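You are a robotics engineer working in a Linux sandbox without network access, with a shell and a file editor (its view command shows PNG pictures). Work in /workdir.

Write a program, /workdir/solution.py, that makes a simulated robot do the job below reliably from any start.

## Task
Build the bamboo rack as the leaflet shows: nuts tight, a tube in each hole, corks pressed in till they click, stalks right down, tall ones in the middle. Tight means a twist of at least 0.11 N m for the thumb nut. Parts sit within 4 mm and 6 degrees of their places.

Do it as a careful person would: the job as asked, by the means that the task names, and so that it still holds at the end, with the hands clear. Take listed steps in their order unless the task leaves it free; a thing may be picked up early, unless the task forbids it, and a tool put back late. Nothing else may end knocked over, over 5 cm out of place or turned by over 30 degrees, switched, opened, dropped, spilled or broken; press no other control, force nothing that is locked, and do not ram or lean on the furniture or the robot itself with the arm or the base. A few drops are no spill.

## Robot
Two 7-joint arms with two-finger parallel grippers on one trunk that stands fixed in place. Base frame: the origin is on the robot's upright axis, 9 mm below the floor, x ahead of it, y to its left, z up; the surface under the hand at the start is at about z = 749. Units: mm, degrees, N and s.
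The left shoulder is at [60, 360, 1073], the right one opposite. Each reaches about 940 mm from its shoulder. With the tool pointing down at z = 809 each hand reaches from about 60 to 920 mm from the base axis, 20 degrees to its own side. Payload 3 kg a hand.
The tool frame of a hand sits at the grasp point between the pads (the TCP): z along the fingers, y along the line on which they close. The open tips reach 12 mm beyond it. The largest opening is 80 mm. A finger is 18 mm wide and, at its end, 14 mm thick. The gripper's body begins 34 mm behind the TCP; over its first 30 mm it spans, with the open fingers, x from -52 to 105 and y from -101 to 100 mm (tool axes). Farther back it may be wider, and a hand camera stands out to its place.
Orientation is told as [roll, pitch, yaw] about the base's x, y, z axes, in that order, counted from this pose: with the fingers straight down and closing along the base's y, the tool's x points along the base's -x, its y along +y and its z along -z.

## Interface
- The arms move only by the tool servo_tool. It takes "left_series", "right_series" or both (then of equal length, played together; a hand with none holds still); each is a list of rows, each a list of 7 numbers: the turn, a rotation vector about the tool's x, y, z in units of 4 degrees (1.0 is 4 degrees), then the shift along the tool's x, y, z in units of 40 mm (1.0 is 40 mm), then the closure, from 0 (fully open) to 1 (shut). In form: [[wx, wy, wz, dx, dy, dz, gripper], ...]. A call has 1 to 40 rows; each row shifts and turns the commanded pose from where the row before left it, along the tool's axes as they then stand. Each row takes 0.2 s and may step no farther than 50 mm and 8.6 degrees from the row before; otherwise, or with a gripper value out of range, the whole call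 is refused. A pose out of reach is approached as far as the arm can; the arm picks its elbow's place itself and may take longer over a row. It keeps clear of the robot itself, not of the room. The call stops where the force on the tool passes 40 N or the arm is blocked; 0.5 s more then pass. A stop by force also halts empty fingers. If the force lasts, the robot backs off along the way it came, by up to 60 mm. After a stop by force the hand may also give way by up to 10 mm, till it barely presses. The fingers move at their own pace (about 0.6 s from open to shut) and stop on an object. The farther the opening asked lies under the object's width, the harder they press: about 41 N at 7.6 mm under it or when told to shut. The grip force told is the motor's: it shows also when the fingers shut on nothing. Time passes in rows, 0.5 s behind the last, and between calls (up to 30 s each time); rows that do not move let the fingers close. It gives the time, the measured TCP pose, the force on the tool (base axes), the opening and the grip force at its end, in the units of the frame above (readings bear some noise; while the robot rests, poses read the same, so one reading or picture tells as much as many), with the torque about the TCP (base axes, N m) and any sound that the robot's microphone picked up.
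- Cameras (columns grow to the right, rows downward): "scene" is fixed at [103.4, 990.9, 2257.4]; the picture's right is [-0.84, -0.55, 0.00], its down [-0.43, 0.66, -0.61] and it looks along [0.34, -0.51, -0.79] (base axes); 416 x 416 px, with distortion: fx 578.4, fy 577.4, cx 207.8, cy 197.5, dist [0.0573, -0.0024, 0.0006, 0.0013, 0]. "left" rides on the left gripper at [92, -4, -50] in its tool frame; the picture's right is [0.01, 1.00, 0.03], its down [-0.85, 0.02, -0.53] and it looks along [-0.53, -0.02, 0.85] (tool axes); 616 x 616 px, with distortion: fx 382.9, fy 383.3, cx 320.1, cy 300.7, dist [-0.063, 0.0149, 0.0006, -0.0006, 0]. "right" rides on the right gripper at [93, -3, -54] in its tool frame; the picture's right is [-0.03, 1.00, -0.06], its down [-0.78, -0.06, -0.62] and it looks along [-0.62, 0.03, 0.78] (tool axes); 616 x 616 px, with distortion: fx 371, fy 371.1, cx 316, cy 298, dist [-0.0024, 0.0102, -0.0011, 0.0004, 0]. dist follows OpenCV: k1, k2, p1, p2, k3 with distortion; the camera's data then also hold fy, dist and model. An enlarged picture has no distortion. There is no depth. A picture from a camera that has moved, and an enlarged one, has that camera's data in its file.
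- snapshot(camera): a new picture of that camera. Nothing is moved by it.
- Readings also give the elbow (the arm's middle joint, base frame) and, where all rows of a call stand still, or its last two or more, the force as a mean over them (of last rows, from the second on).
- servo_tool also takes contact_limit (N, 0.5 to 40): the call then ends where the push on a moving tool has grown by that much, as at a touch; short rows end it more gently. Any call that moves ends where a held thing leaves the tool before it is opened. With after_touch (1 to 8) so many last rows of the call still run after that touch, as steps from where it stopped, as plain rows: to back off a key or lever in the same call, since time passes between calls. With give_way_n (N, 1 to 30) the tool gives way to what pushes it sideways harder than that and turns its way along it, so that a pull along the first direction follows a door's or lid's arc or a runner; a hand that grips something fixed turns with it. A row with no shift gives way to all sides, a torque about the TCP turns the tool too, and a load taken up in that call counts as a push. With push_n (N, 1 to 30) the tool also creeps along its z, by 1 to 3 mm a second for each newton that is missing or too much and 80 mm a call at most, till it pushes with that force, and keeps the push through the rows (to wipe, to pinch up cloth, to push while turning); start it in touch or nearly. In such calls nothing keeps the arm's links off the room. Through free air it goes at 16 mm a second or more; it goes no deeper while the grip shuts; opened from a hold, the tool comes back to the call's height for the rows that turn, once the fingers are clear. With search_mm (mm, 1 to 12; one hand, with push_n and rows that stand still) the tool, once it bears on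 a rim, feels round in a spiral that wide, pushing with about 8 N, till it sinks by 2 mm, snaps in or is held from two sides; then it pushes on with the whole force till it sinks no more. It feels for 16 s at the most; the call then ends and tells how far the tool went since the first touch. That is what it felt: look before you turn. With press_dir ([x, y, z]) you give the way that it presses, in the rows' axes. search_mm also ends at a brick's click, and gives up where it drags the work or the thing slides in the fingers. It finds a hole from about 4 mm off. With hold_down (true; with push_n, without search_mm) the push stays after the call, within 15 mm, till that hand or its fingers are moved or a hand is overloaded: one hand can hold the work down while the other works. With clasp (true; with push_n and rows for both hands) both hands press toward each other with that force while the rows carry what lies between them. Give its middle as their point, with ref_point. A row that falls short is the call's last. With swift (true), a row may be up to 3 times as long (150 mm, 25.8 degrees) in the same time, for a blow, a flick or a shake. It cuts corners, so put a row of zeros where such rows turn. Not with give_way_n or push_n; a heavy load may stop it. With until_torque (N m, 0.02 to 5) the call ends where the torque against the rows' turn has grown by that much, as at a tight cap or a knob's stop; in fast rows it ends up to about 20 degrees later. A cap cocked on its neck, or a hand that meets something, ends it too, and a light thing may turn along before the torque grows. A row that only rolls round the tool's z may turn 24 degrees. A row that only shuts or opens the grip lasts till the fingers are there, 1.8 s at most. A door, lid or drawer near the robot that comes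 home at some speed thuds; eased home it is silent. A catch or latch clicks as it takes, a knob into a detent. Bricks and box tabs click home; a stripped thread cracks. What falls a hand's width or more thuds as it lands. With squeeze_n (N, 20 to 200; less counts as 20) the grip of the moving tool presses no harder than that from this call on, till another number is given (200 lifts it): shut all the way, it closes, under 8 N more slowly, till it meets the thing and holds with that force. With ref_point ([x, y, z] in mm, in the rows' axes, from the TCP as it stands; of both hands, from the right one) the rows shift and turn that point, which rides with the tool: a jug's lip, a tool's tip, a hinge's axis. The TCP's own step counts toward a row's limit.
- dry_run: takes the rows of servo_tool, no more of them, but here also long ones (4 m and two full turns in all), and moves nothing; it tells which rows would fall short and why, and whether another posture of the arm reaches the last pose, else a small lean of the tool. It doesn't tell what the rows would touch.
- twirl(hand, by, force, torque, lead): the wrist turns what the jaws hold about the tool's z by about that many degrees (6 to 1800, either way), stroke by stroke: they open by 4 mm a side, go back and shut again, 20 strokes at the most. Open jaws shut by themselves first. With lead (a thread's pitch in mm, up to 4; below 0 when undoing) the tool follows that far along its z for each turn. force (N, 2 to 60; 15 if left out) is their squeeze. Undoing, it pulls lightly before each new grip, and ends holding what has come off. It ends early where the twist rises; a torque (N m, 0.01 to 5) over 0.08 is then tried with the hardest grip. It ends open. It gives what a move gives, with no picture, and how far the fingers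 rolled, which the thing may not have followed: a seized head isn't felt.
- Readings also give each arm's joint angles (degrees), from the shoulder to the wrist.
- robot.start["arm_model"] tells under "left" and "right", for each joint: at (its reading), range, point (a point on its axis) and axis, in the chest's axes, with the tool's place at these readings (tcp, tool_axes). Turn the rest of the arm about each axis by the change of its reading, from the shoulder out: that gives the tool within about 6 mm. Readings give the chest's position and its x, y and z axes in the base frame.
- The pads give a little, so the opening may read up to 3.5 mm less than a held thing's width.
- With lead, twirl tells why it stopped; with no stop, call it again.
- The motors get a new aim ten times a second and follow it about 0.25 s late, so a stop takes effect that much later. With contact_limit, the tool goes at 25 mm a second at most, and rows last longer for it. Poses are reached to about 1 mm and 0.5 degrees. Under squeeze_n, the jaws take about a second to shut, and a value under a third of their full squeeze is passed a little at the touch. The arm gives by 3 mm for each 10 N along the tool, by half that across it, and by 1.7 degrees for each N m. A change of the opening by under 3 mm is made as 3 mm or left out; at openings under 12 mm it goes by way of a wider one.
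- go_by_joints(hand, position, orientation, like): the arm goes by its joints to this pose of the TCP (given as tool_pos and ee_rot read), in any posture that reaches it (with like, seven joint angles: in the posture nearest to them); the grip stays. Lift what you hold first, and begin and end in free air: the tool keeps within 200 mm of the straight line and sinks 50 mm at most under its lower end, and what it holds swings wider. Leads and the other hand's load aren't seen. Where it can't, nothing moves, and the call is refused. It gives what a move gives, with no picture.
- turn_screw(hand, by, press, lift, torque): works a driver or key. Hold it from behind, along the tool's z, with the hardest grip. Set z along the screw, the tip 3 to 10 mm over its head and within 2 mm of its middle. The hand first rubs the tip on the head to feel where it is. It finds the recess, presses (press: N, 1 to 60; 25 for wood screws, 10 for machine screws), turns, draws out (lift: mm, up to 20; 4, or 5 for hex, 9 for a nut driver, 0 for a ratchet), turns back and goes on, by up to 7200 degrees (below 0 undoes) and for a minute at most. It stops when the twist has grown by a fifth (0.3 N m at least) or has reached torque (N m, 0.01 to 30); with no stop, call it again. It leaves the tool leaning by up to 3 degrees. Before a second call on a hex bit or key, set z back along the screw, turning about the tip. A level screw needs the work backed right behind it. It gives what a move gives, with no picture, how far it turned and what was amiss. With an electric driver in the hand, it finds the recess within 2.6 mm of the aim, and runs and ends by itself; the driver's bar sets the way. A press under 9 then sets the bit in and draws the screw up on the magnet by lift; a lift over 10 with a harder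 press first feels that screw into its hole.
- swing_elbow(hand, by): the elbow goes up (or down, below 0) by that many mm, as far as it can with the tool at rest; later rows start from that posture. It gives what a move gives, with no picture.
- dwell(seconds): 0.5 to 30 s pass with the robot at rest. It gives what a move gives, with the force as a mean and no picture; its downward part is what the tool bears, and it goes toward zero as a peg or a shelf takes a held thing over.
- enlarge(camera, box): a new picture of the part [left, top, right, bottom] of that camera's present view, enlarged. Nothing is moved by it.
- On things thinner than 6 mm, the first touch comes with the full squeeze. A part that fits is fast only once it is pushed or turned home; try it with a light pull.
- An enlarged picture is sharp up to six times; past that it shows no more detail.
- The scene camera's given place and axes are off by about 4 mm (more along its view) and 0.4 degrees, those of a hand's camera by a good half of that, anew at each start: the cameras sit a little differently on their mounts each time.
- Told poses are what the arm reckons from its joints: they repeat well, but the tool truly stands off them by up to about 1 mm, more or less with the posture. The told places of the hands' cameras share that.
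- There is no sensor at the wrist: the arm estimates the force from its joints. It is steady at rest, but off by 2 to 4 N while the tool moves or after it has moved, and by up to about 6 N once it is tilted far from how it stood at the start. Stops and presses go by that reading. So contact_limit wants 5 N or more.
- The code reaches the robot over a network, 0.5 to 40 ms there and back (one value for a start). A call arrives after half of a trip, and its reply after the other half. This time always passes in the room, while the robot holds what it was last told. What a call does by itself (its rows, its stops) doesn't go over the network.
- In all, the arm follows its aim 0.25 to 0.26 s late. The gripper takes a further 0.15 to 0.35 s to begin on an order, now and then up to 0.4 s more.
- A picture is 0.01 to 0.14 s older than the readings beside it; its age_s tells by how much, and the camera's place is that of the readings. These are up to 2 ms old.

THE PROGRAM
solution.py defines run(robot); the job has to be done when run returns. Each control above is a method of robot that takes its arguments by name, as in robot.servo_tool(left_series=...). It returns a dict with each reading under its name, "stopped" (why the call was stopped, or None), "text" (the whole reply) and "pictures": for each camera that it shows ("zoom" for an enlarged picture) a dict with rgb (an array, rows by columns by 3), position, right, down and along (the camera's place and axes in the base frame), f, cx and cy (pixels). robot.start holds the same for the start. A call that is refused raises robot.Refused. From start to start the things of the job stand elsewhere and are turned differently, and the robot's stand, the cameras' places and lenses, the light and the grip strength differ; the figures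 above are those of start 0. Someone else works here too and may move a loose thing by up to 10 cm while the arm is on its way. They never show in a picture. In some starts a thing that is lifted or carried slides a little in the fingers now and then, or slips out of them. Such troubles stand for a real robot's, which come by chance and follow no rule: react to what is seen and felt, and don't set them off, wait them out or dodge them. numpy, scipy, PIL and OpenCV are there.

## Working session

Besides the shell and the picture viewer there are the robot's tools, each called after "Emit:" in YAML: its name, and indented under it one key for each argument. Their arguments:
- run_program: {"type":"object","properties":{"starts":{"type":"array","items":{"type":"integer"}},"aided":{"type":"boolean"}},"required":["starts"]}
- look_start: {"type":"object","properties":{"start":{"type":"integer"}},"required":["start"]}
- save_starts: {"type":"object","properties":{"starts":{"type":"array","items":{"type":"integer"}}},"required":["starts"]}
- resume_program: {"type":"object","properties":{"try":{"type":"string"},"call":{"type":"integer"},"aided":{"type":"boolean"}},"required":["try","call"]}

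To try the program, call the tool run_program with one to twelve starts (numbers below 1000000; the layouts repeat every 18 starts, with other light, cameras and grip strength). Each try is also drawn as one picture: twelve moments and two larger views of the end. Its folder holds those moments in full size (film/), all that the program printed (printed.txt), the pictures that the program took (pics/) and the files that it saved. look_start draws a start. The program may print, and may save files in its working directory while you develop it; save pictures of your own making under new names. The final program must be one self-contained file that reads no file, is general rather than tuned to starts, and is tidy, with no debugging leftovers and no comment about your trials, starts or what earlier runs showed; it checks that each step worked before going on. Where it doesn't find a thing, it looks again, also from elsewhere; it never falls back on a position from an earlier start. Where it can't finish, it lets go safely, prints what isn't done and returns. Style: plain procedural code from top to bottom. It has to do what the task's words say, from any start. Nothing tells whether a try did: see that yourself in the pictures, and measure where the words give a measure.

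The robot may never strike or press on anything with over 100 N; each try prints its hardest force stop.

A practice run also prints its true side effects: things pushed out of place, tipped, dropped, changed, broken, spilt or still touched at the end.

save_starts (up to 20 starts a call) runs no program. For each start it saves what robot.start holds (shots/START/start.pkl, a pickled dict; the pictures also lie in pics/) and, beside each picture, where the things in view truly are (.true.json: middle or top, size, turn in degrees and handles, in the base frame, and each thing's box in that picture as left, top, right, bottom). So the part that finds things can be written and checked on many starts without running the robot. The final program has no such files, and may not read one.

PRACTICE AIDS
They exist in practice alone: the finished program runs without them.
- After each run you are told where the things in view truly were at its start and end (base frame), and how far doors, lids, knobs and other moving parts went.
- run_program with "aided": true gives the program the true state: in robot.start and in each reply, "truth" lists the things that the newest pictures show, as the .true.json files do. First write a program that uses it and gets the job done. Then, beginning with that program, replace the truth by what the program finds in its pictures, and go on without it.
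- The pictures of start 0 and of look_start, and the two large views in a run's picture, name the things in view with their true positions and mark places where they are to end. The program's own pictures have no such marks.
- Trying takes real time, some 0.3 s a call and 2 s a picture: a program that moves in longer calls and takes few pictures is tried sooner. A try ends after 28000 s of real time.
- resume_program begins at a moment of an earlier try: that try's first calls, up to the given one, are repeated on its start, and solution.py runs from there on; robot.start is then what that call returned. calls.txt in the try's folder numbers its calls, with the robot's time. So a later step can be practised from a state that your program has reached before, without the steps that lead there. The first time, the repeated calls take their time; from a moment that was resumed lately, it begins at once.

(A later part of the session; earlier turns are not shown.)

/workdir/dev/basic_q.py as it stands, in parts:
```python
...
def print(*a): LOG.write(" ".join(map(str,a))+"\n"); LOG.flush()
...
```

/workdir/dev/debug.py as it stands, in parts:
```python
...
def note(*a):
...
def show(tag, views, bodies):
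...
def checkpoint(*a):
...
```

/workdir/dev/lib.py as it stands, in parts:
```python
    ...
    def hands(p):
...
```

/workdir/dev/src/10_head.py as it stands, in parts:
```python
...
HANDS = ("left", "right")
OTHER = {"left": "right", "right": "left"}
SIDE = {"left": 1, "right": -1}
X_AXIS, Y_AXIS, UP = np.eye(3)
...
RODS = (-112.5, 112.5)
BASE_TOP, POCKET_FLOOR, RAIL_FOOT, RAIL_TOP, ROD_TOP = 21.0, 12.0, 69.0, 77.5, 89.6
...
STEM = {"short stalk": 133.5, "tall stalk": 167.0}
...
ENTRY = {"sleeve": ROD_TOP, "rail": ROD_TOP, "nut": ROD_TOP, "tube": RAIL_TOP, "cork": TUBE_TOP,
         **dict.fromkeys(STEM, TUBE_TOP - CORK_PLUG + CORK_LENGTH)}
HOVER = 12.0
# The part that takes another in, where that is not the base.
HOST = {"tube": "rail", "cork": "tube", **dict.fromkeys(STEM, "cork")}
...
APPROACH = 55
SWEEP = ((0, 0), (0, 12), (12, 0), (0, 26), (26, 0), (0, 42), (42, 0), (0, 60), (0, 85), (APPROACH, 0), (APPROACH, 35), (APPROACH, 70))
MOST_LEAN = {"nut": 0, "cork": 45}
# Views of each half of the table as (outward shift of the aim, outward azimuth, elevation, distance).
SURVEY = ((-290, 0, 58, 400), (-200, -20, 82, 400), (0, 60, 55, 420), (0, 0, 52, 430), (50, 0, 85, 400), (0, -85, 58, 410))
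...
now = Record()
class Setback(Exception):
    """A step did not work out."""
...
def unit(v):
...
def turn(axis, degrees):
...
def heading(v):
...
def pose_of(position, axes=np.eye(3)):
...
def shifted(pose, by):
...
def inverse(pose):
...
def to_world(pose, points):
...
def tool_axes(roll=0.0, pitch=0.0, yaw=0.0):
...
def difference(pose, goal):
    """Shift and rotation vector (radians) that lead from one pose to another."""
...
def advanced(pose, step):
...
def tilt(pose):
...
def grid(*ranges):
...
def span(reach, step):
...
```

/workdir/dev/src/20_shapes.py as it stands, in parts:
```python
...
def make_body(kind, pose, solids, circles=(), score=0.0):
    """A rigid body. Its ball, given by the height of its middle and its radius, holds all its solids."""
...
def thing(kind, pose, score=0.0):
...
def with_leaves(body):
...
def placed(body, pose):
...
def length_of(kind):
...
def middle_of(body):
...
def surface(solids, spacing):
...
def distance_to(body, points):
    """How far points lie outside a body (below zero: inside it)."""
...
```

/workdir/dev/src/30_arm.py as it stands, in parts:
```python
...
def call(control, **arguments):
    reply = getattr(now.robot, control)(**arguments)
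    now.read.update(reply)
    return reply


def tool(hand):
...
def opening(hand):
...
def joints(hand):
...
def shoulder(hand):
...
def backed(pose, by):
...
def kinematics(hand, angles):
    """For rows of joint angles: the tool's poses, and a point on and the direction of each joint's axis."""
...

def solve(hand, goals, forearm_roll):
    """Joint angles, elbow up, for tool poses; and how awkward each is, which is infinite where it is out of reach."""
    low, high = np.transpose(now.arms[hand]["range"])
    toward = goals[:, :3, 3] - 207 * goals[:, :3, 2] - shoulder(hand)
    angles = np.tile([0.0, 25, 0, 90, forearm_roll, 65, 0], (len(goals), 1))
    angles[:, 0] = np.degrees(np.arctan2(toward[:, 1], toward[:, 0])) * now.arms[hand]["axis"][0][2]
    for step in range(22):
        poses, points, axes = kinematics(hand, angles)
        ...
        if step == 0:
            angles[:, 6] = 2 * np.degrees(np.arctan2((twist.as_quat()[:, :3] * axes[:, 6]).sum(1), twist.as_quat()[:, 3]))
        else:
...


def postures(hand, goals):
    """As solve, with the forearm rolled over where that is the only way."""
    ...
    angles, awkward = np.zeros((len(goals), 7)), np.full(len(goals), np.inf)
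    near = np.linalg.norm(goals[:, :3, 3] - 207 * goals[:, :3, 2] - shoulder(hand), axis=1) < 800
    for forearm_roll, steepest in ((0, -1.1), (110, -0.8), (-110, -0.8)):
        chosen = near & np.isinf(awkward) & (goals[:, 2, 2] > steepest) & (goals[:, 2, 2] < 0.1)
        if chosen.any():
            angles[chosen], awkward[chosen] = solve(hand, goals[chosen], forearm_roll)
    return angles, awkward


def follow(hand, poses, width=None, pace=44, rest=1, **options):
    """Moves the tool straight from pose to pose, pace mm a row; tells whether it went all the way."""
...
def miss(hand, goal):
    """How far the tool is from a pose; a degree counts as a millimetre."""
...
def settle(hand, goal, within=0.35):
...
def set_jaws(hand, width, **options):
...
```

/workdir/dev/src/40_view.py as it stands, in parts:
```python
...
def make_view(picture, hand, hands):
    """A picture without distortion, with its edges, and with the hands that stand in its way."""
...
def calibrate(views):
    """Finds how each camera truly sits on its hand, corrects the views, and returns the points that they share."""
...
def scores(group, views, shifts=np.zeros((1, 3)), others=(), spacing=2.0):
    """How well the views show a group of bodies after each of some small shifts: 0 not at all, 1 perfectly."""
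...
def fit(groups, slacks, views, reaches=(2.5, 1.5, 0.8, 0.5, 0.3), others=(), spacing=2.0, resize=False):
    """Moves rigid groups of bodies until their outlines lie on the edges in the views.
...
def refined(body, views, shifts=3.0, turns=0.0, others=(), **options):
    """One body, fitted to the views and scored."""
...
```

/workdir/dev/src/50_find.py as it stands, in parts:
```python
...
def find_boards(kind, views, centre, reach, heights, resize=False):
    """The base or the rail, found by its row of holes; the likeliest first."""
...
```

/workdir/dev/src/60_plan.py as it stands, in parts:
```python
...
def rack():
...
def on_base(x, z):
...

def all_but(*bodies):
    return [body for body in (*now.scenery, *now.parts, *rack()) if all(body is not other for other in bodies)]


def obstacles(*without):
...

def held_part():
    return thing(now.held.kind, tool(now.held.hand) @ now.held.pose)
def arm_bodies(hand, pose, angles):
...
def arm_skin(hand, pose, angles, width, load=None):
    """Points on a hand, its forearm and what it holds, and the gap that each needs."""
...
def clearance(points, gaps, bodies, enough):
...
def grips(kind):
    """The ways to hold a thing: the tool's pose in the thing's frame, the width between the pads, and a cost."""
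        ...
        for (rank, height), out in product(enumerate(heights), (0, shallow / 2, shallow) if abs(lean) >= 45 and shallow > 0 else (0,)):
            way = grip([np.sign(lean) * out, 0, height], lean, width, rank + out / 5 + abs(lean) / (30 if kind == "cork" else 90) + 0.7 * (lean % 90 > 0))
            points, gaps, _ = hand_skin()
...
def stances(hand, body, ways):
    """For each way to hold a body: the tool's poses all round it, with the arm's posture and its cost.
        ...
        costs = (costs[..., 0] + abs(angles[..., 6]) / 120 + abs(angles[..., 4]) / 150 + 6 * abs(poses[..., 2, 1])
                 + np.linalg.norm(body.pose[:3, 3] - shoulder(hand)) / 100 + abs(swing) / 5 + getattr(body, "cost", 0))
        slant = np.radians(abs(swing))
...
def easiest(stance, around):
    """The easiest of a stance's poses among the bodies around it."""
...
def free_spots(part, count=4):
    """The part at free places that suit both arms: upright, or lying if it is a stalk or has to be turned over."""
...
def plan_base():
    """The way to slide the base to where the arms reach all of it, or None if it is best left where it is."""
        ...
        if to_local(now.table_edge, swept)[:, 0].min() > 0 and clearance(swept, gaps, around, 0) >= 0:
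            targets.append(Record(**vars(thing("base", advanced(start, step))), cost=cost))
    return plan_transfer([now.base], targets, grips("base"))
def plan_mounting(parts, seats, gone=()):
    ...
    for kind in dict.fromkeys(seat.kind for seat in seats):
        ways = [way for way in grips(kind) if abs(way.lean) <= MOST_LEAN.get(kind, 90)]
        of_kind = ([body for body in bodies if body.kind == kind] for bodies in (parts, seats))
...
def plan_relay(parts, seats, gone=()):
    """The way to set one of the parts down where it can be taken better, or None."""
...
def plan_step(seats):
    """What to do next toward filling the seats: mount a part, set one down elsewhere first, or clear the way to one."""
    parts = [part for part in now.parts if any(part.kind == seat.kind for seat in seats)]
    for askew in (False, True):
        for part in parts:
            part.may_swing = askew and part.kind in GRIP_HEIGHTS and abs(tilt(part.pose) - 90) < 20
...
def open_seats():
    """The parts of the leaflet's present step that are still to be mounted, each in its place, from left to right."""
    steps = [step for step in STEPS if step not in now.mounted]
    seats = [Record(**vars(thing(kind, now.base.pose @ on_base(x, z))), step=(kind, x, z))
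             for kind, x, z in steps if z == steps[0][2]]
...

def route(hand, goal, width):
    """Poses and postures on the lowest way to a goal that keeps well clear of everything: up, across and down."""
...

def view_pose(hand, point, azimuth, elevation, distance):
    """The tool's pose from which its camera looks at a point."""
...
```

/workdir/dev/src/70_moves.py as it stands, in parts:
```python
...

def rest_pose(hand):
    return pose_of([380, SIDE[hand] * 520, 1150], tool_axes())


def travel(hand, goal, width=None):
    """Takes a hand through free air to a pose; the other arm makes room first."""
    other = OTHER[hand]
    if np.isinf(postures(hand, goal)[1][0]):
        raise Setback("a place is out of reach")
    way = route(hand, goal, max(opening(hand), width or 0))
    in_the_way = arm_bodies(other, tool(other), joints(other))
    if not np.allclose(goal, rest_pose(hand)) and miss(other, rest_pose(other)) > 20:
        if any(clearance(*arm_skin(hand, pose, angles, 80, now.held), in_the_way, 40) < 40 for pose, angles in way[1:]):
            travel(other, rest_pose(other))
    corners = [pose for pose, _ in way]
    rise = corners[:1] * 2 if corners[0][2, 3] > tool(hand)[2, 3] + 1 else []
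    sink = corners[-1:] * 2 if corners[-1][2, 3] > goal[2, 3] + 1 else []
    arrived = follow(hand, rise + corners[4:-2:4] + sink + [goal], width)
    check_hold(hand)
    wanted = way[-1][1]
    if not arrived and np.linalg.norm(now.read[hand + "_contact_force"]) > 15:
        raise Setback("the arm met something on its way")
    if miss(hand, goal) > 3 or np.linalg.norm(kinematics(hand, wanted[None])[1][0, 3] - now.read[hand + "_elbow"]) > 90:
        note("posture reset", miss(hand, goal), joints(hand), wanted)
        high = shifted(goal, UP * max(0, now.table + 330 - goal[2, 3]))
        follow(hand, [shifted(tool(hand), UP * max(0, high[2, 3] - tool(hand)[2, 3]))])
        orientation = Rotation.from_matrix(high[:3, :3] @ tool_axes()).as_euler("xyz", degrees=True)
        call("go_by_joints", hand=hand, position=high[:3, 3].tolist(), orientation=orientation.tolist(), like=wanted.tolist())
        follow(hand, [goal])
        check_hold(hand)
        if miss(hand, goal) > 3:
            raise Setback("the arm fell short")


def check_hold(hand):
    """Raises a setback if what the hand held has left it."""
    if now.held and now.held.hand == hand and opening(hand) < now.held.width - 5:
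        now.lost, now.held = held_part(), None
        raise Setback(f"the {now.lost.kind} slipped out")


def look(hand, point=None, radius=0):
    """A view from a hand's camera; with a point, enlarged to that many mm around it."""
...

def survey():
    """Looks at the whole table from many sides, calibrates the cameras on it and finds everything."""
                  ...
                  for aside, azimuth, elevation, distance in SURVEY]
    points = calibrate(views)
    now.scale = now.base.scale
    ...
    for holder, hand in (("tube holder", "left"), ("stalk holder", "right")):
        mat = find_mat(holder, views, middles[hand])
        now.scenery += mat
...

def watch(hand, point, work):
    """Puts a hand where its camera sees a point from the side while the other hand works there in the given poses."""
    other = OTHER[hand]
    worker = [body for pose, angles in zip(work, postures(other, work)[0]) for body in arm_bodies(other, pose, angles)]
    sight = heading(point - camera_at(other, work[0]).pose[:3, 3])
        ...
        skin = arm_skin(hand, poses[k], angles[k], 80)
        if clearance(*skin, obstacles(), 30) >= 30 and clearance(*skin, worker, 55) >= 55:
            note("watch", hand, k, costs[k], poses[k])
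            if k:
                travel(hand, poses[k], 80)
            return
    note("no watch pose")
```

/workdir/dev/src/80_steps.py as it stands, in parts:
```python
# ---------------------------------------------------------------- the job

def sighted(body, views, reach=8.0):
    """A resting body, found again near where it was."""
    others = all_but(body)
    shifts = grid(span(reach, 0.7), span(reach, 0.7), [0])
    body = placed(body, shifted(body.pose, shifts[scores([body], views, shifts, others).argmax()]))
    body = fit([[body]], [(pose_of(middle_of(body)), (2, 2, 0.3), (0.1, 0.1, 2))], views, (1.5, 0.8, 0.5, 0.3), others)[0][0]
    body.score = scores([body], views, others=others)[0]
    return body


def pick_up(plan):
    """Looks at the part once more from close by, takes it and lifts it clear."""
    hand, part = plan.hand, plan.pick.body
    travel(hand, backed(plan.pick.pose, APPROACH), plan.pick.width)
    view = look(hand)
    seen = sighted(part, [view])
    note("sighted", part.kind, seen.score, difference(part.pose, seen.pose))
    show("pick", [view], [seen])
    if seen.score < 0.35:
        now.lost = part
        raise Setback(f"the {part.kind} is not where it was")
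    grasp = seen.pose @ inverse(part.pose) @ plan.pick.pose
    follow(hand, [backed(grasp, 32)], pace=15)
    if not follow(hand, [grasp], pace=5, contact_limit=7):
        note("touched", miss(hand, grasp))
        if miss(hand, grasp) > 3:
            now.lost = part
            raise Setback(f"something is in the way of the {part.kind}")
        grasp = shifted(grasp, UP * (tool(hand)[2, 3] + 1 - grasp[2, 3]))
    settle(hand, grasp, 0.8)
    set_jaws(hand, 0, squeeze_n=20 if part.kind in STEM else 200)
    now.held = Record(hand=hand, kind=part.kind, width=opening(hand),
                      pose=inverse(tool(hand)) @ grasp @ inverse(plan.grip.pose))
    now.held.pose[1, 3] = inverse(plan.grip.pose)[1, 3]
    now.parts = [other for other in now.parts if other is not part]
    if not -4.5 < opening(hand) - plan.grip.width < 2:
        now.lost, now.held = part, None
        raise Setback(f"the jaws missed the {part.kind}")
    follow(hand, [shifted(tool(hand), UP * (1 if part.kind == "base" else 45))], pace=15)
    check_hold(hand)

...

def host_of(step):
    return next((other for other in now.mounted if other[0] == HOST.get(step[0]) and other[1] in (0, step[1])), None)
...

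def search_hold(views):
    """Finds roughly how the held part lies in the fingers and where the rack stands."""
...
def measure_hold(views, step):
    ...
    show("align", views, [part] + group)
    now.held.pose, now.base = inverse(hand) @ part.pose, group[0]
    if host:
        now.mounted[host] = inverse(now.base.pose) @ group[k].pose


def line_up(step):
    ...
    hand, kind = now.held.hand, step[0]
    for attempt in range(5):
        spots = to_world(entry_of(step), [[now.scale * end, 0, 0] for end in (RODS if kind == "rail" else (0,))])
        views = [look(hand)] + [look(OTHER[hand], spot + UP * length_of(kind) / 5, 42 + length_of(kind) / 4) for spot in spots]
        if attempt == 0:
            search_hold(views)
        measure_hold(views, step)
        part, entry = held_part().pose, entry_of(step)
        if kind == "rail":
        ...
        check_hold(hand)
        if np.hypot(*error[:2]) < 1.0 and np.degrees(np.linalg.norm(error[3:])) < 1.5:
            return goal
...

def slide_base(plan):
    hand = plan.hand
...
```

```bash
cd /workdir/dev
python3 - <<'E'
s=open('src/30_arm.py').read()
s=s.replace('''    now.read.update(reply)
''','''    now.read.update(reply)
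    now.clicked |= any(line.startswith("heard") and ("snap" in line or "click" in line) for line in reply["text"].splitlines())
''')
s=s.replace('''def solve(hand, goals, forearm_roll):
    """Joint angles, elbow up, for tool poses; and how awkward each is, which is infinite where it is out of reach."""
    low, high = np.transpose(now.arms[hand]["range"])
    toward = goals[:, :3, 3] - 207 * goals[:, :3, 2] - shoulder(hand)
    angles = np.tile([0.0, 25, 0, 90, forearm_roll, 65, 0], (len(goals), 1))
    angles[:, 0] = np.degrees(np.arctan2(toward[:, 1], toward[:, 0])) * now.arms[hand]["axis"][0][2]
''','''def solve(hand, goals, guess):
    """Joint angles, elbow up, for tool poses; and how awkward each is, which is infinite where it is out of reach."""
    low, high = np.transpose(now.arms[hand]["range"])
    angles = guess + np.zeros((len(goals), 7))
''').replace("angles[:, 6] = 2 * np.degrees","angles[:, 6] += 2 * np.degrees")
s=s.replace('''    near = np.linalg.norm(goals[:, :3, 3] - 207 * goals[:, :3, 2] - shoulder(hand), axis=1) < 800
''','''    wrists = goals[:, :3, 3] - 207 * goals[:, :3, 2] - shoulder(hand)
    near = np.linalg.norm(wrists, axis=1) < 800
    swivel = np.outer(heading(wrists.T), np.eye(7)[0]) * now.arms[hand]["axis"][0][2]
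''').replace("solve(hand, goals[chosen], forearm_roll)","solve(hand, goals[chosen], swivel[chosen] + [0, 25, 0, 90, forearm_roll, 65, 0])")
open('src/30_arm.py','w').write(s)

h=open('src/10_head.py').read()
h=h.replace('MOST_LEAN = {"nut": 0, "cork": 45}\n','')
h=h.replace('# The part that takes','''# How far above its place a part comes to rest until it is screwed down or pressed in.
PROUD = {"nut": 5.8, "cork": 2.0}
PITCH, TWIST = 1.0, 0.28
# The part that takes''')
open('src/10_head.py','w').write(h)

s=open('src/60_plan.py').read()
s=s.replace('abs(way.lean) <= MOST_LEAN.get(kind, 90)','abs(way.lean) <= 90').replace('(30 if kind == "cork" else 90)','(12 if kind in PROUD else 90)')
s=s.replace('now.base.pose @ on_base(x, z))), step','now.base.pose @ on_base(x, z + PROUD.get(kind, 0)))), step')
s=s.replace('''                 + np.linalg.norm(body.pose[:3, 3] - shoulder(hand)) / 100''','''                 + 3 * np.maximum(0, SIDE[hand] * poses[..., 1, 2])
                 + np.linalg.norm(body.pose[:3, 3] - shoulder(hand)) / 100''')
a=s.index('def route('); b=s.index('def view_pose(')
s=s[:a]+'''def ladder(hand, pose, angles, heights):
    """Poses above a pose at each of the heights, drawn in where the arm needs that, and their postures."""
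    inward = unit((shoulder(hand) - pose[:3, 3]) * [1, 1, 0])
    rises, slants = np.maximum(0, heights - pose[2, 3]), np.linspace(0, 0.4, 6)
    poses = np.array([shifted(pose, rise * UP + slant * max(0, rise - 60) * inward) for rise, slant in product(rises, slants)])
    angles, awkward = solve(hand, poses, angles)
    chosen = (np.minimum(awkward, 20).reshape(len(rises), -1) + 4 * slants).argmin(1) + len(slants) * np.arange(len(rises))
    return list(zip(poses[chosen], angles[chosen]))


def arc(hand, start, end):
    """Poses and postures, a row apart, as the joints turn evenly from one pose and posture to another."""
    shares = np.linspace(0, 1, 121)[:, None]
    angles = start[1] + shares * (end[1] - start[1])
    poses = kinematics(hand, angles)[0]
    misfits = difference(poses[0], start[0]) * (1 - shares) + difference(poses[-1], end[0]) * shares
    steps = np.diff(poses, axis=0)
    effort = np.r_[0, np.maximum(np.linalg.norm(steps[:, :3, 3], axis=1), 212 * np.linalg.norm(steps[:, :3, :3], axis=(1, 2))).cumsum()]
    knots = np.r_[np.searchsorted(effort, np.linspace(0, effort[-1], int(effort[-1] / 36) + 2)[:-1]), 120]
    return [(advanced(poses[k], misfits[k]), angles[k]) for k in knots]


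def route(hand, goal, width):
    """Poses and postures on the lowest way to a goal that keeps well clear of everything: up, across and down."""
    start, load = tool(hand), load_of(hand)
    (posture,), (awkward,) = postures(hand, goal)
    if np.isinf(awkward):
        raise Setback("a place is out of reach")
    around = obstacles() + [make_body("table", pose_of(UP * now.table), [(False, 0, 0, 2000, 2000, -100, 0)])]
    lowest = min(start[2, 3], goal[2, 3])
    heights = np.arange(lowest, max(lowest + 1, now.table + 430), 25)
    up, down = ladder(hand, start, joints(hand), heights), ladder(hand, goal, posture, heights)
    for level in range(len(heights)):
        across = arc(hand, up[level], down[level])
        margins = [min(22, 14 * k, 14 * (len(across) - 1 - k)) for k in range(len(across))]
        if all(clearance(*arm_skin(hand, pose, angles, width, load), around, margin) >= margin
               for (pose, angles), margin in zip(across, margins) if margin):
            break
    climb, descent = ([rung for rung in rungs[1:level + 1] if rung[0][2, 3] > end[2, 3]] for rungs, end in ((up, start), (down, goal)))
    return climb + across[not climb:] + descent[::-1] + [(goal, posture)] * bool(descent)


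def plan_put(targets):
    """The easiest way to bring the held part to one of the targets as it lies in the fingers, or None."""
    grip = Record(pose=inverse(now.held.pose), width=now.held.width + 2)
    puts = [easiest(stance, obstacles()) for target in targets if target.kind == now.held.kind
            for stance in stances(now.held.hand, target, [grip])]
    return min([put for put in puts if put.cost < np.inf], key=lambda put: put.cost, default=None)


def in_twirl(rod):
    """The things that a hand would sweep as it twirls a nut on the rod."""
    disc = make_body("hand", pose_of([*rod[:2], now.table]), [(True, 0, 0, 130, 130, 115, 400)])
    return [body for body in (*now.scenery, *now.parts) if body.kind in ("leaflet", *STEM)
            and distance_to(disc, to_world(body.pose, surface(with_leaves(body).solids, 15))).min() < 0]


'''+s[b:]
s=s.replace('''def held_part():''','''def load_of(hand):
    return now.held if now.held and now.held.hand == hand else None


def held_part():''')
s=s.replace('''    for askew in (False, True):
''','''    swept = [body for seat in seats if seat.kind == "nut" for body in in_twirl(seat.pose[:3, 3]) if body.kind in STEM]
    if swept and (plan := plan_relay(swept, [])):
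        return plan
    for askew in (False, True):
''')
s=s.replace('''            targets.append(Record(**vars(thing("base", advanced(start, step))), cost=cost))''','''            swept = [body for x in RODS for body in in_twirl((advanced(start, step) @ on_base(x, 0))[:3, 3])]
            targets.append(Record(**vars(thing("base", advanced(start, step))), cost=cost + 3 * len(swept)))''')
open('src/60_plan.py','w').write(s)

m=open('src/70_moves.py').read()
a=m.index('def rest_pose('); b=m.index('def look(')
m=m[:a]+'''def rest_pose(hand):
    """Where a hand waits: aside, or over its half of the table if it holds something."""
    if load_of(hand):
        return drawn_in(hand, pose_of([680, now.base.pose[1, 3] + 340 * SIDE[hand], now.table + 280], tool_axes()))
    return pose_of([380, SIDE[hand] * 520, 1150], tool_axes())


def passes(hand, way):
    """Whether a way keeps clear of the other arm."""
    other = OTHER[hand]
    bodies = arm_bodies(other, tool(other), joints(other)) + ([with_leaves(held_part())] if load_of(other) else [])
    margin = clearance(*arm_skin(hand, tool(hand), joints(hand), 80, load_of(hand)), bodies, 45) - 8
    return all(clearance(*arm_skin(hand, pose, angles, 80, load_of(hand)), bodies, margin) >= margin for pose, angles in way)


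def retire(hand):
    if miss(hand, rest_pose(hand)) > 20:
        travel(hand, rest_pose(hand), retiring=True)


def travel(hand, goal, width=None, retiring=False):
    """Takes a hand through free air to a pose; the other arm makes room first."""
    way = route(hand, goal, max(opening(hand), width or 0))
    if not passes(hand, way):
        if retiring:
            follow(OTHER[hand], [pose for pose, _ in route(OTHER[hand], rest_pose(OTHER[hand]), opening(OTHER[hand]))])
        else:
            retire(OTHER[hand])
    poses = [pose for pose, _ in way]
    if width is not None and width > opening(hand) + 3 and len(poses) > 4:
        follow(hand, poses[:3], rest=0)
        poses = poses[3:]
    follow(hand, poses, width)
    check_hold(hand)
    if miss(hand, goal) > 4:
        note("fell short", miss(hand, goal), joints(hand), way[-1][1])
        follow(hand, [shifted(tool(hand), UP * max(0, now.table + 350 - tool(hand)[2, 3]))], contact_limit=15)
        high, posture = ladder(hand, goal, way[-1][1], np.array([now.table + 350]))[0]
        orientation = Rotation.from_matrix(high[:3, :3] @ tool_axes()).as_euler("xyz", degrees=True)
        call("go_by_joints", hand=hand, position=high[:3, 3].tolist(), orientation=orientation.tolist(), like=posture.tolist())
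        follow(hand, [pose for pose, _ in route(hand, goal, opening(hand))])
        check_hold(hand)
        if miss(hand, goal) > 4:
            raise Setback("the arm fell short")


def check_hold(hand):
    """Raises a setback if what the hand held has left it."""
    if load_of(hand) and opening(hand) < now.held.width - 5:
        kind, now.held, now.unsure = now.held.kind, None, True
        raise Setback(f"the {kind} slipped out")


'''+m[b:]
a=m.index('def survey('); b=m.index('    points = calibrate(views)')
m=m[:a]+'''def mat_middle(hand):
    return np.array([740, now.middle + 290 * SIDE[hand], now.table])


def overview():
    """Views of the table from many sides, taken by the free hands."""
    views = []
    for hand in HANDS[::-1]:
        if not load_of(hand):
            retire(OTHER[hand])
            views += [look_from(hand, mat_middle(hand) + SIDE[hand] * aside * Y_AXIS, SIDE[hand] * azimuth, elevation, distance)
                      for aside, azimuth, elevation, distance in SURVEY]
    return views


def survey():
    """Looks at the whole table, calibrates the cameras on it and finds everything."""
    now.base, views = find_base()
    now.middle = now.base.pose[1, 3]
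    views += overview()
'''+m[b:]
m=m.replace('middles[hand])','mat_middle(hand))')
m=m.replace('''def watch(''','''def sighted(body, views, reach=8.0):
    """A resting body, found again near where it was."""
    others, middle = all_but(body), pose_of(middle_of(body))
    shifts = grid(span(reach, 0.7), span(reach, 0.7), [0])
    yaws = span(4, 1.0) if body.kind in ("base", "rail") or tilt(body.pose) > 20 else [0]
    turned = [placed(body, middle @ pose_of(0, turn(UP, yaw)) @ inverse(middle) @ body.pose) for yaw in yaws]
    match = np.array([scores([one], views, shifts, others, 3.0) for one in turned]) - 0.002 * np.linalg.norm(shifts, axis=1)
    yaw, shift = np.unravel_index(match.argmax(), match.shape)
    body = placed(body, shifted(turned[yaw].pose, shifts[shift]))
    body = fit([[body]], [(middle, (2, 2, 0.3), (0.1, 0.1, 2))], views, (1.5, 0.8, 0.5, 0.3), others)[0][0]
    body.score = scores([body], views, others=others)[0]
    return body


def find_rack(views):
    """Finds the rack again, also if it has been moved."""
    base = sighted(now.base, views)
    if base.score < 0.5:
        kind, height = ("rail", RAIL_FOOT) if ("rail", 0, RAIL_FOOT) in now.mounted else ("base", 0)
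        for board in find_boards(kind, views, now.base.pose[:3, 3], (250, 250), [now.table + height * now.scale])[:1]:
            yaw = heading(board.pose[:3, 0] * np.sign(board.pose[:3, 0] @ now.base.pose[:3, 0]))
            now.base = thing("base", pose_of([*board.pose[:2, 3], now.table], turn(UP, yaw))) if board.score > 0.35 else now.base
        base = sighted(now.base, views)
    note("rack", base.score, base.pose)
    if base.score < 0.4:
        raise Setback("the rack is nowhere to be seen")
    now.base = base


def seen_in_place(step, views):
    """How far above its place the views show the part of a step; infinite if they do not show it there."""
    others = [now.base] + [body for other, body in zip(now.mounted, rack()[1:]) if other != step]
    part = thing(step[0], entry_of(step) @ on_base(0, step[2] - ENTRY[step[0]]))
    shifts = grid(span(3, 0.75), span(3, 0.75), np.arange(-2, 9, 0.5))
    match = scores([part], views, shifts, others) - 0.003 * np.linalg.norm(shifts, axis=1)
    seen = refined(placed(part, shifted(part.pose, shifts[match.argmax()])), views, 1, 1, others, reaches=(1.2, 0.8, 0.5, 0.3))
    note("in place", step, seen.score, difference(part.pose, seen.pose) * [1, 1, 1, 57, 57, 57])
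    show("check", views[:3], [seen] + others)
    return seen.pose[2, 3] - part.pose[2, 3] if seen.score > 0.35 and tilt(seen.pose) < 5 else np.inf


def take_stock():
    """Looks at the table anew and brings what is known of the rack and the loose parts up to date."""
    views = overview()
    find_rack(views)
    if not now.held:
        for step in list(now.mounted)[-1:]:
            if seen_in_place(step, views) > 3.5 + PROUD.get(step[0], 0):
                del now.mounted[step]
        now.parts = [seen for seen in [sighted(part, views, 3.0) for part in now.parts] if seen.score > 0.42]
        for kind in ("rail", "short stalk", "tube", "cork", "sleeve", "nut"):
            find_missing(kind, views, np.array([740, now.middle, now.table]), (340, 640))
    note("stock", [(body.kind, body.pose, body.score) for body in now.parts])
    show("stock", views[1::3], all_but())
    now.unsure = False


def watch(''')
m=m.replace('''        if clearance(*skin, obstacles(), 30) >= 30 and clearance(*skin, worker, 55) >= 55:
            note("watch", hand, k, costs[k], poses[k])
            if k:
                travel(hand, poses[k], 80)
            return
    note("no watch pose")
''','''        if clearance(*skin, obstacles(), 30) >= 30 and clearance(*skin, worker, 55) >= 55:
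            note("watch", hand, k, costs[k], poses[k])
            if k == 0:
                return
            if passes(hand, route(hand, poses[k], 80)):
                return travel(hand, poses[k], 80)
    retire(hand)
''')
open('src/70_moves.py','w').write(m)

s=open('src/80_steps.py').read()
mid=s[s.index('def search_hold('):s.index('def slide_base(')]
ent=s[s.index('def host_of('):s.index('def search_hold(')]
p=open('src/60_plan.py').read().replace('def all_but(',ent+'def all_but('); open('src/60_plan.py','w').write(p)
mid=mid.replace('''    now.held.pose, now.base = inverse(hand) @ part.pose, group[0]
''','''    if rack_score < 0.35:
        now.unsure = True
        raise Setback("the rack is not where it was")
    now.held.pose, now.base = inverse(hand) @ part.pose, group[0]
''').replace('''        now.mounted[host] = inverse(now.base.pose) @ group[k].pose
''','''        now.mounted[host] = inverse(now.base.pose) @ group[k].pose
    return part.score
''').replace('''    for attempt in range(5):''','''    clear = False
    for _ in range(5):''').replace('''        if attempt == 0:
            search_hold(views)
        measure_hold(views, step)
''','''        if not clear:
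            search_hold(views)
        clear = measure_hold(views, step) > 0.35
''').replace("if np.hypot(*error[:2]) < 1.0 and","if clear and np.hypot(*error[:2]) < 1.2 and")
s='''# ---------------------------------------------------------------- the job

def lower(hand, depth, limit):
    """Lowers the tool, slowly at first and at last, until it has gone that far or meets something."""
    ways = np.unique(np.clip(np.r_[np.arange(2, 13, 2), np.arange(12, depth - 6, 5), depth - np.arange(0, 7, 2)], 0, depth))
    poses = [shifted(tool(hand), -UP * way) for way in ways]
    return follow(hand, poses, contact_limit=limit)


def pick_up(plan):
    """Looks at the part once more from close by, takes it and lifts it clear."""
    hand, part = plan.hand, plan.pick.body
    travel(hand, backed(plan.pick.pose, APPROACH), plan.pick.width)
    view = look(hand)
    seen, now.unsure = sighted(part, [view]), True
    note("sighted", part.kind, seen.score, difference(part.pose, seen.pose))
    show("pick", [view], [seen])
    if seen.score < 0.4:
        raise Setback(f"the {part.kind} is not where it was")
    grasp = seen.pose @ inverse(part.pose) @ plan.pick.pose
    follow(hand, [backed(grasp, 35)], pace=15, rest=0)
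    if not follow(hand, [backed(grasp, way) for way in (6, 4, 2, 0)], pace=5, contact_limit=8):
        note("touched", miss(hand, grasp))
        if miss(hand, grasp) > 4:
            raise Setback(f"something is in the way of the {part.kind}")
        grasp = shifted(grasp, UP)
    settle(hand, grasp, 0.8)
    set_jaws(hand, 0, squeeze_n=20 if part.kind in STEM else 200)
    if not -4.5 < opening(hand) - plan.grip.width < 2:
        set_jaws(hand, plan.pick.width)
        raise Setback(f"the jaws missed the {part.kind}")
    now.held = Record(hand=hand, kind=part.kind, width=opening(hand), tries=0, pose=inverse(tool(hand)) @ grasp @ inverse(plan.grip.pose))
    now.held.pose[1, 3] = inverse(plan.grip.pose)[1, 3]
    now.parts, now.unsure = [other for other in now.parts if other is not part], False
    if part.kind != "base":
        follow(hand, [shifted(tool(hand), UP * way) for way in (5, 15, 30, 48)])
        check_hold(hand)


def release(hand, width):
    set_jaws(hand, width)
    now.held = None
    follow(hand, [backed(tool(hand), APPROACH)], pace=20)


def slide_base(plan):
    """Pinches the base between a hole and its edge and slides it to where the arms reach all of it."""
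    pick_up(plan)
    follow(plan.hand, [shifted(plan.put.pose, UP)], pace=12)
    pose = held_part().pose
    now.base = thing("base", pose_of([*pose[:2, 3], now.table], turn(UP, heading(pose[:3, 0]))))
    release(plan.hand, plan.put.width)
    seen = sighted(now.base, [look(plan.hand)])
    note("slid", seen.score, difference(now.base.pose, seen.pose) * [1, 1, 1, 57, 57, 57])
    now.base, now.unsure = (seen, False) if seen.score > 0.6 else (now.base, True)


def set_down(put):
    hand = now.held.hand
    travel(hand, shifted(put.pose, UP * 25))
    lower(hand, 25.5, 6)
    now.parts.append(thing(now.held.kind, put.body.pose))
    release(hand, put.width)


'''+mid+'''def mount(put):
    """Takes the held part to its seat, lowers it in and sees that it is there."""
    hand, step = now.held.hand, put.body.step
    kind, depth = step[0], entry_of(step)[2, 3] - put.body.pose[2, 3]
    now.held.tries += 1
    travel(hand, shifted(put.pose, UP * (depth + HOVER)))
    watch(OTHER[hand], entry_of(step)[:3, 3] + UP * HOVER / 2, [tool(hand), put.pose, backed(put.pose, APPROACH)])
    home, now.clicked = shifted(line_up(step), -UP * depth), False
    for limit in (9, 13):
        lower(hand, tool(hand)[2, 3] - home[2, 3] + 1.2, limit)
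        short = tool(hand)[2, 3] - home[2, 3]
        note("inserted", difference(home, tool(hand)))
        if short < 3 or short > depth - 3:
            break
    if short > 3 and opening(hand) > now.held.width - 5 and (short > depth / 2 or now.held.tries == 1):
        follow(hand, [shifted(home, UP * (depth + HOVER))], pace=6)
        raise Setback(f"the {kind} would not go in")
    now.mounted[step] = inverse(now.base.pose) @ entry_of(step) @ on_base(0, step[2] - ENTRY[kind])
    if kind == "cork" and not now.clicked:
        press(hand, 27)
    now.unfastened = step if kind == "nut" or (kind == "cork" and not now.clicked) else None
    release(hand, put.width)
    now.unsure = proud(hand, step) > 3 + PROUD.get(kind, 0)


def proud(hand, step):
    """How far above its place a mounted part is, as the hand over it and the watching one see it."""
    middle = middle_of(thing(step[0], now.base.pose @ now.mounted[step]))
    return seen_in_place(step, [look(hand), look(OTHER[hand], middle, 150 if step[0] == "rail" else 35 + length_of(step[0]) / 2)])


def press(hand, force):
    follow(hand, [], rest=12, push_n=force, press_dir=(-UP @ tool(hand)[:3, :3]).tolist())
    follow(hand, [shifted(tool(hand), UP * 0.5)])


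def go_over(step, height, width):
    """Brings the handier arm's tool, pointing down, over a mounted part; gives the hand and its pose that high above the part's foot."""
    part = thing(step[0], now.base.pose @ now.mounted[step] @ on_base(0, PROUD[step[0]]))
    part, grip = placed(part, pose_of(part.pose[:3, 3])), Record(pose=pose_of(UP * height, tool_axes()), width=width)
    around = [body for body in obstacles() if np.linalg.norm(body.pose[:3, 3] - part.pose[:3, 3]) > 10]
    ways = [(easiest(stance, around), hand) for hand in HANDS for stance in stances(hand, part, [grip])]
    best, hand = min(ways, key=lambda way: way[0].cost + np.linalg.norm((tool(way[1]) - part.pose)[:3, 3]) / 100, default=(None, None))
    if not best or np.isinf(best.cost):
        raise Setback(f"the {step[0]} is out of reach")
    travel(hand, backed(best.pose, 22), width and width + 10)
    spins = range(0, 360, 45) if step[0] == "nut" else (0,)
    watch(OTHER[hand], middle_of(part), [best.pose @ pose_of(0, turn(UP, spin)) for spin in spins])
    seen = sighted(part, [look(hand), look(OTHER[hand], middle_of(part), 45)], around)
    note("over", seen.score, difference(part.pose, seen.pose))
    return hand, shifted(best.pose, (seen.pose - part.pose)[:3, 3] * [1, 1, 0] * (seen.score > 0.4))


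def press_cork(step):
    """Presses a cork in with the shut fingertips until it clicks."""
    hand, touch = go_over(step, length_of("cork") + 12, 0)
    settle(hand, backed(touch, 6), 0.8)
    lower(hand, 8, 8)
    press(hand, 30)
    if not now.clicked:
        follow(hand, [backed(touch, -16)], pace=0.7, contact_limit=33)
    follow(hand, [backed(touch, 30)], pace=15)
    if not now.clicked and proud(hand, step) > 0.8:
        raise Setback("a cork would not click")


def tighten(step):
    """Screws a nut down its rod until the twist rises, and goes on with a firm grip until the fingers slip."""
    grip = next(way for way in grips("nut") if way.lean == 0)
    hand, grasp = go_over(step, grip.pose[2, 3], grip.width)
    thread, rolled = PROUD["nut"] * now.scale, 0
    for _ in range(4):
        gap = min(proud(hand, step), thread)
        follow(hand, [backed(grasp, gap - thread)], pace=5, contact_limit=9)
        while rolled < 360 * (gap / PITCH + 2):
            reply = call("twirl", hand=hand, by=1800, lead=PITCH, torque=TWIST)
            rolled += reply["fingers rolled"] + 1
            if reply["stopped"]:
                break
        grasp = pose_of([*tool(hand)[:2, 3], grasp[2, 3]], tool(hand)[:3, :3])
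        if proud(hand, step) < 1.5:
            call("twirl", hand=hand, by=float(np.clip(360 * (gap / PITCH + 1) - rolled, 100, 450)), force=25)
            return follow(hand, [backed(tool(hand), 30)], pace=15)
        call("twirl", hand=hand, by=-120)
        set_jaws(hand, grip.width + 10)
        rolled = 0
    raise Setback("a nut would not go down")


def advance():
    """Does the next thing that the job needs."""
    seats = open_seats()
    checkpoint([seat.step for seat in seats])
    if now.unsure:
        take_stock()
    elif now.unfastened in now.mounted:
        (tighten if now.unfastened[0] == "nut" else press_cork)(now.unfastened)
        now.unfastened = None
    elif now.held:
        put = (now.held.tries < 3 and plan_put(seats)) or plan_put(free_spots(held_part()))
        if not put:
            raise Setback(f"there is no place for the {now.held.kind}")
        (mount if hasattr(put.body, "step") else set_down)(put)
    elif not now.mounted and (plan := plan_base()):
        slide_base(plan)
    else:
        now.unsure = True
        plan = plan_step(seats)
        now.unsure = False
        note("plan", plan.pick.body.kind, plan.hand, "lean", plan.grip.lean, plan.grip.pose[:3, 3], "pick", plan.pick.pose, plan.pick.width, plan.pick.cost, "put", plan.put.pose, plan.put.width, plan.put.cost, hasattr(plan.put.body, "step"))
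        pick_up(plan)
        (mount if hasattr(plan.put.body, "step") else set_down)(plan.put)


def build():
    setbacks = 0
    while (open_seats() or now.unsure or now.unfastened in now.mounted) and setbacks < 4:
        try:
            advance()
        except (Setback, now.robot.Refused) as setback:
            print("Trying again:", setback)
            note("SETBACK", setback)
            setbacks += 1
    for hand in HANDS:
        retire(hand)


def run(robot):
    start = robot.start
    vars(now).update(robot=robot, read=dict(start), arms=start["arm_model"], closure=dict.fromkeys(HANDS, 0.0),
                     chest=pose_of(start["chest position"], np.transpose(start["chest axes"])), scale=1.0, table=745.0,
                     camera_error=dict.fromkeys(HANDS, np.eye(4)), scenery=[], rests=[], parts=[], mounted={},
                     held=None, unfastened=None, unsure=False, clicked=False)
    now.base = thing("base", pose_of([700, 0, now.table]))
    now.lens = {hand: make_view(start["pictures"][hand], hand, []) for hand in HANDS}
    now.camera = {hand: inverse(tool(hand)) @ now.lens[hand].pose for hand in HANDS}
    survey()
    build()
'''
open('src/80_steps.py','w').write(s)
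m=open('src/70_moves.py').read()
m=m.replace('def sighted(body, views, reach=8.0):','def sighted(body, views, others=None, reach=8.0):').replace('others, middle = all_but(body), pose_of','others, middle = others or all_but(body), pose_of').replace('sighted(part, views, 3.0)','sighted(part, views, reach=3.0)')
m=m.replace("zip(work, postures(other, work)[0])","zip(work, solve(other, np.array(work), joints(other))[0])")
open('src/70_moves.py','w').write(m)
E
python3 build.py
```

```text
1802 lines
```

Emit:
run_program:
  starts: [19]

```text
start 19: the program ran to its end; ended at 367 s after 188 calls; force stops 0; side effects: none; picture: runs/016_start19/film.png
truly, at the start (base frame, mm): rack base middle [726.0, 21.0, 794.0], turned -18.0 degrees; brass sleeve middle [731.0, 336.0, 781.0], turned -82.0 degrees; brass sleeve middle [606.0, 292.0, 781.0], turned -79.0 degrees; tube rail middle [687.0, 350.0, 770.0], turned -96.0 degrees; glass tube middle [761.0, 460.0, 805.0], turned 20.0 degrees; glass tube middle [754.0, 410.0, 805.0], turned 3.0 degrees; glass tube middle [852.0, 337.0, 797.0], turned -73.0 degrees; glass tube middle [741.0, 298.0, 805.0], turned 40.0 degrees; short bamboo stalk middle [801.0, -131.0, 760.0], turned 81.0 degrees; tall bamboo stalk middle [781.0, -248.0, 862.0], turned 90.0 degrees; tall bamboo stalk middle [832.0, -377.0, 763.0], turned -41.0 degrees; short bamboo stalk middle [792.0, -325.0, 846.0], turned 165.0 degrees; thumb nut middle [616.0, -136.0, 762.0], turned 158.0 degrees; thumb nut middle [609.0, -279.0, 762.0], turned -38.0 degrees; cork middle [683.0, -140.0, 766.0], turned 47.0 degrees; cork middle [695.0, -235.0, 766.0], turned 130.0 degrees
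truly, at the end (base frame, mm): rack base middle [653.0, 30.0, 794.0], turned -57.0 degrees; brass sleeve middle [716.0, -67.0, 794.0], turned 179.0 degrees; brass sleeve middle [592.0, 128.0, 794.0], turned -88.0 degrees; tube rail middle [653.0, 30.0, 828.0], turned -57.0 degrees; glass tube middle [761.0, 460.0, 805.0], turned 20.0 degrees; glass tube middle [754.0, 410.0, 805.0], turned 3.0 degrees; glass tube middle [852.0, 337.0, 797.0], turned -73.0 degrees; glass tube middle [741.0, 298.0, 805.0], turned 40.0 degrees; short bamboo stalk middle [800.0, -131.0, 760.0], turned 81.0 degrees; tall bamboo stalk middle [781.0, -248.0, 862.0], turned 90.0 degrees; tall bamboo stalk middle [832.0, -377.0, 763.0], turned -41.0 degrees; short bamboo stalk middle [792.0, -325.0, 846.0], turned 165.0 degrees; thumb nut middle [616.0, -136.0, 762.0], turned 158.0 degrees; thumb nut middle [609.0, -279.0, 762.0], turned -38.0 degrees; cork middle [683.0, -140.0, 766.0], turned 47.0 degrees; cork middle [695.0, -235.0, 766.0], turned 130.0 degrees
Trying again: the sleeve would not go in
Trying again: the rail would not go in
Trying again: no rail can be taken
Trying again: no sleeve can be taken
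```

```bash
cd /workdir; grep -vE " pic |=====|survey" runs/016_start19/log.txt | grep -vE "servo . [0-9]+ \[\]" | cut -c1-190
```

```text
  92    79 #32 sighted base 0.87 [-0.74 -0.14 0.09 -0 -0 -0]
        83 #34 . servo r 10 [[contact_limit 8]] -> [709.3 53.4 774.1] F[-0.2 1.2 1.5] w43.9 
        84 #35 . servo r 2 [[squeeze_n 200]] -> [709.1 53.5 774.2] F[-2.6 2.5 1] w26.8 
 105    92 #39 slid 0.83 [0.31 -4.35 0.03 -0.02 -0.02 0.52]
 107    92 #39 plan sleeve left lean 0 [0 0 43.1] pick <[606.7 291.3 799.2] z[0 0 -1] x170> 27.7 6.39 put <[591.1 127.8 812.7] z[0 0 -1] x160> 27.7 7.57 True
 111    98 #41 sighted sleeve 0.85 [-0.08 0.42 -0.15 -0 -0 -0]
       102 #43 . servo l 10 [[contact_limit 8]] -> [606.7 291.3 799.3] F[-1.1 -0.9 -1.1] w27.6 
       103 #44 . servo l 2 [[squeeze_n 200]] -> [606.8 291.3 799.3] F[-1.2 -0.8 -1.2] w12.9 
 124   112 #47 watch right 34 4.4 <[545 -53.7 1024.8] z[0.12 0.45 -0.88] x-105>
 131   116 #51 measured 0.88 [-0.03 0.46 -0.22 -0.15 0.22 0] rack 0.81 [0.06 -0.2 -0.2 -0.02 -0.09 -0.05] host 0.81 [0.06 -0.2 -0.2 -0.02 -0.09 -0.05]
 131   116 #51 error [0.34 -1.2 -13.6 0.07 0.06 0]
 136   120 #56 measured 0.87 [-0.01 0 -0.05 0.03 0.08 0] rack 0.8 [-0.09 0.07 -0.06 -0.04 -0.02 -0.01] host 0.8 [-0.09 0.07 -0.06 -0.04 -0.02 -0.01]
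 136   120 #56 error [-0.17 0.75 -5.56 0.07 -0.02 -0]
       125 #60 . servo l 22 [[contact_limit 9]] -> [591.7 126.4 871] F[-1 0.7 0.4] w12.7 stopped in row 9 (left hand): CONTACT
 141   125 #60 inserted [0.19 -0.99 58.8 -0 0 -0]
       126 #61 . servo l 19 [[contact_limit 13]] -> [591.9 126.2 871] F[-0.4 0.2 0.7] w12.7 stopped in row 5 (left hand): CONTACT
 144   126 #61 inserted [0.39 -1.19 58.8 -0 0 -0]
 146   128 #62 SETBACK the sleeve would not go in
 148   129 #63 watch right 0 2.39 <[546.5 -54.3 1025] z[0.12 0.45 -0.88] x-105>
 150   129 #65 measured 0.85 [-0.07 -0.34 0.3 0.02 -0.29 0] rack 0.81 [0.44 -0.06 0.1 0.01 -0 0.08] host 0.81 [0.44 -0.06 0.1 0.01 -0 0.08]
 150   129 #65 error [0.23 -1.1 -12.7 -0.75 -0.89 -0]
       136 #68 . servo l 22 [[contact_limit 9]] -> [591.9 127.5 812.6] F[-2.3 -1.3 3.6] w12.7 
 159   136 #68 inserted [0.53 0.03 0.69 -0 -0 -0]
 163   139 #72 in place [sleeve 112.5 21] 0.84 [0.26 0.21 0.81 -0.03 0.12 -0]
 166   139 #72 plan sleeve left lean 45 [9.06 0 42.1] pick <[722.1 337.7 798.3] z[0.7 -0.12 -0.71] x-9> 18.7 16.3 put <[717.7 -58.2 811.9] z[-0.24 -0.67 -0.71] x-110> 27.7 9.27 True
 173   150 #74 sighted sleeve 0.82 [-0.26 -0.3 -0.05 -0 -0 -0]
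       154 #76 . servo l 10 [[contact_limit 8]] -> [721.7 337.6 798.6] F[-1.7 -1.3 -1.2] w18.7 
       155 #77 . servo l 2 [[squeeze_n 200]] -> [721.7 337.6 798.6] F[-2 -0.9 -1.6] w12.3 
 189   166 #80 watch right 5 6.5 <[459.4 -69.1 1067.3] z[0.47 0 -0.88] x180>
 195   170 #83 measured 0.31 [-0.19 0.15 0.46 -0.22 -1.4 -0.22] rack 0.59 [0.89 -0.07 0.22 0.17 0.01 0.02] host 0.59 [0.89 -0.07 0.22 0.17 0.01 0.02]
 195   170 #83 error [1.61 -0.14 -14.6 0.36 -0.48 -0]
 198   171 #86 measured 0.39 [0.12 0.19 0.83 0.08 0.03 0.11] rack 0.62 [0.36 -0.49 0.24 0.1 -0.02 0] host 0.62 [0.36 -0.49 0.24 0.1 -0.02 0]
 198   171 #86 error [0.04 -0.17 -6.03 -0.23 0.11 0]
       176 #87 . servo l 22 [[contact_limit 9]] -> [718.7 -58.9 812] F[-1.7 2 2.5] w12.3 
 204   176 #87 inserted [1.18 -0.6 0.92 0 -0 0]
 208   179 #91 in place [sleeve -112.5 21] 0.76 [0.89 -0.27 1.45 -0.22 0.26 0]
 208   179 #91 plan rail left lean 0 [0 0 7.4] pick <[687.4 349.6 773.1] z[0 0 -1] x83> 57.3 9.16 put <[652.8 30.2 826.5] z[0 0 -1] x122> 57.3 7.51 True
 214   188 #94 sighted rail 0.95 [-0.19 -0.09 -0.01 0 -0 -0]
       192 #96 . servo l 10 [[contact_limit 8]] -> [687.2 349.6 772.9] F[-1.1 -1.1 -0.7] w57.3 
       194 #97 . servo l 2 [[squeeze_n 200]] -> [687.2 349.6 772.9] F[-1 -1.1 -0.6] w43.0 
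 228   203 #100 watch right 28 5.34 <[561.2 -133.2 1025.1] z[0.23 0.41 -0.88] x-120>
 235   207 #104 measured 0.69 [0.04 0.53 -0.51 0.52 -0.09 -0.16] rack 0.68 [-0.05 0.17 -0.68 -0.2 0.16 0.26] host 0.71 [-0.05 0.17 -0.68 -0.2 0.16 0.26]
 235   207 #104 error [0.98 -1.39 -13.9 0.28 -0.1 0.73]
 241   210 #110 measured 0.7 [-0.12 -0.03 0.19 0.07 -0.05 0.03] rack 0.68 [-0.8 -0.89 0.43 -0.19 0.16 0.33] host 0.72 [-0.8 -0.89 0.43 -0.19 0.16 0.33]
 241   210 #110 error [0.1 -0.67 -5.69 0.09 -0.02 0.19]
       216 #114 . servo l 13 [[contact_limit 9]] -> [652.9 29.7 830.9] F[-0.6 0.2 -1.2] w43.0 stopped in row 13 (left hand): CONTACT
 249   216 #114 inserted [0.3 0.48 5.15 0 -0 -0]
       218 #115 . servo l 8 [[contact_limit 13]] -> [653.3 29.3 830.8] F[-0.9 0.8 -1.5] w43.0 stopped in row 8 (left hand): CONTACT
 252   218 #115 inserted [0.7 0.08 5.05 0 -0 -0]
 255   220 #116 SETBACK the rail would not go in
 256   221 #117 watch right 0 3.27 <[563 -133.6 1026.7] z[0.24 0.4 -0.88] x-120>
 259   221 #120 measured 0.69 [0.14 -0.12 -0.97 0.09 0.72 -0.09] rack 0.76 [0.11 0.01 -0.68 -0.14 0.13 -0.17] host 0.77 [0.11 0.01 -0.68 -0.14 0.13 -0.17]
 259   221 #120 error [1.8 1.58 -13.3 -1.66 -1.29 -0.16]
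 264   224 #125 measured 0.73 [-0.03 0.11 0 0.06 0.05 -0] rack 0.73 [-0.47 -0.4 0.43 -0.05 0.05 0.11] host 0.75 [-0.47 -0.4 0.43 -0.05 0.05 0.11]
 264   224 #125 error [-0.68 -0.66 -5.4 -0.01 0.27 -0.06]
       230 #129 . servo l 13 [[contact_limit 9]] -> [653.1 29.4 832.9] F[-1.4 -0.9 0.3] w42.9 stopped in row 11 (left hand): CONTACT
 271   230 #129 inserted [-0.15 -0.44 7.66 0 -0 -0]
       232 #130 . servo l 9 [[contact_limit 13]] -> [653.2 29.4 832.9] F[-2.1 -1.3 0.3] w42.9 stopped in row 7 (left hand): CONTACT
 274   232 #130 inserted [-0.05 -0.44 7.66 0 -0 -0]
 278   234 #134 in place [rail 0 69] 0.86 [-0.44 -0.25 5.34 2.2 0.53 -0.01]
 322   279 #161 rack 0.72 <[653.7 29.7 747.9] z[0.01 0.01 1] x122>
 322   279 #161 in place [rail 0 69] 0.77 [-0.23 -0.41 4.87 2.35 0.3 0.38]
 332   279 #161 stock [[tall stalk <[782.7 -248.8 755.3] z[-0.01 0 1] x0> 0.67] [short stalk <[711.4 -116.8 753.4] z[0.98 -0.16 0.07] x56> 0.64] [short stalk <[792.6 -325.2 757] z[0 0 1] x0>
 332   279 #161 SETBACK no rail can be taken
 379   334 #187 rack 0.56 <[653.6 29.8 747.8] z[0.01 0.01 1] x122>
 379   334 #187 in place [sleeve -112.5 21] 0.17 [0.71 -0.15 -1.66 0.16 -0.27 0]
 455   334 #187 stock [[tall stalk <[782.6 -248.7 755.4] z[-0.01 0 1] x0> 0.7] [short stalk <[711.7 -116.7 753.3] z[0.98 -0.16 0.07] x56> 0.64] [short stalk <[792.5 -325.3 757.4] z[0 0 1] x0
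 534   334 #187 SETBACK no sleeve can be taken
 553   367 #188 END
```

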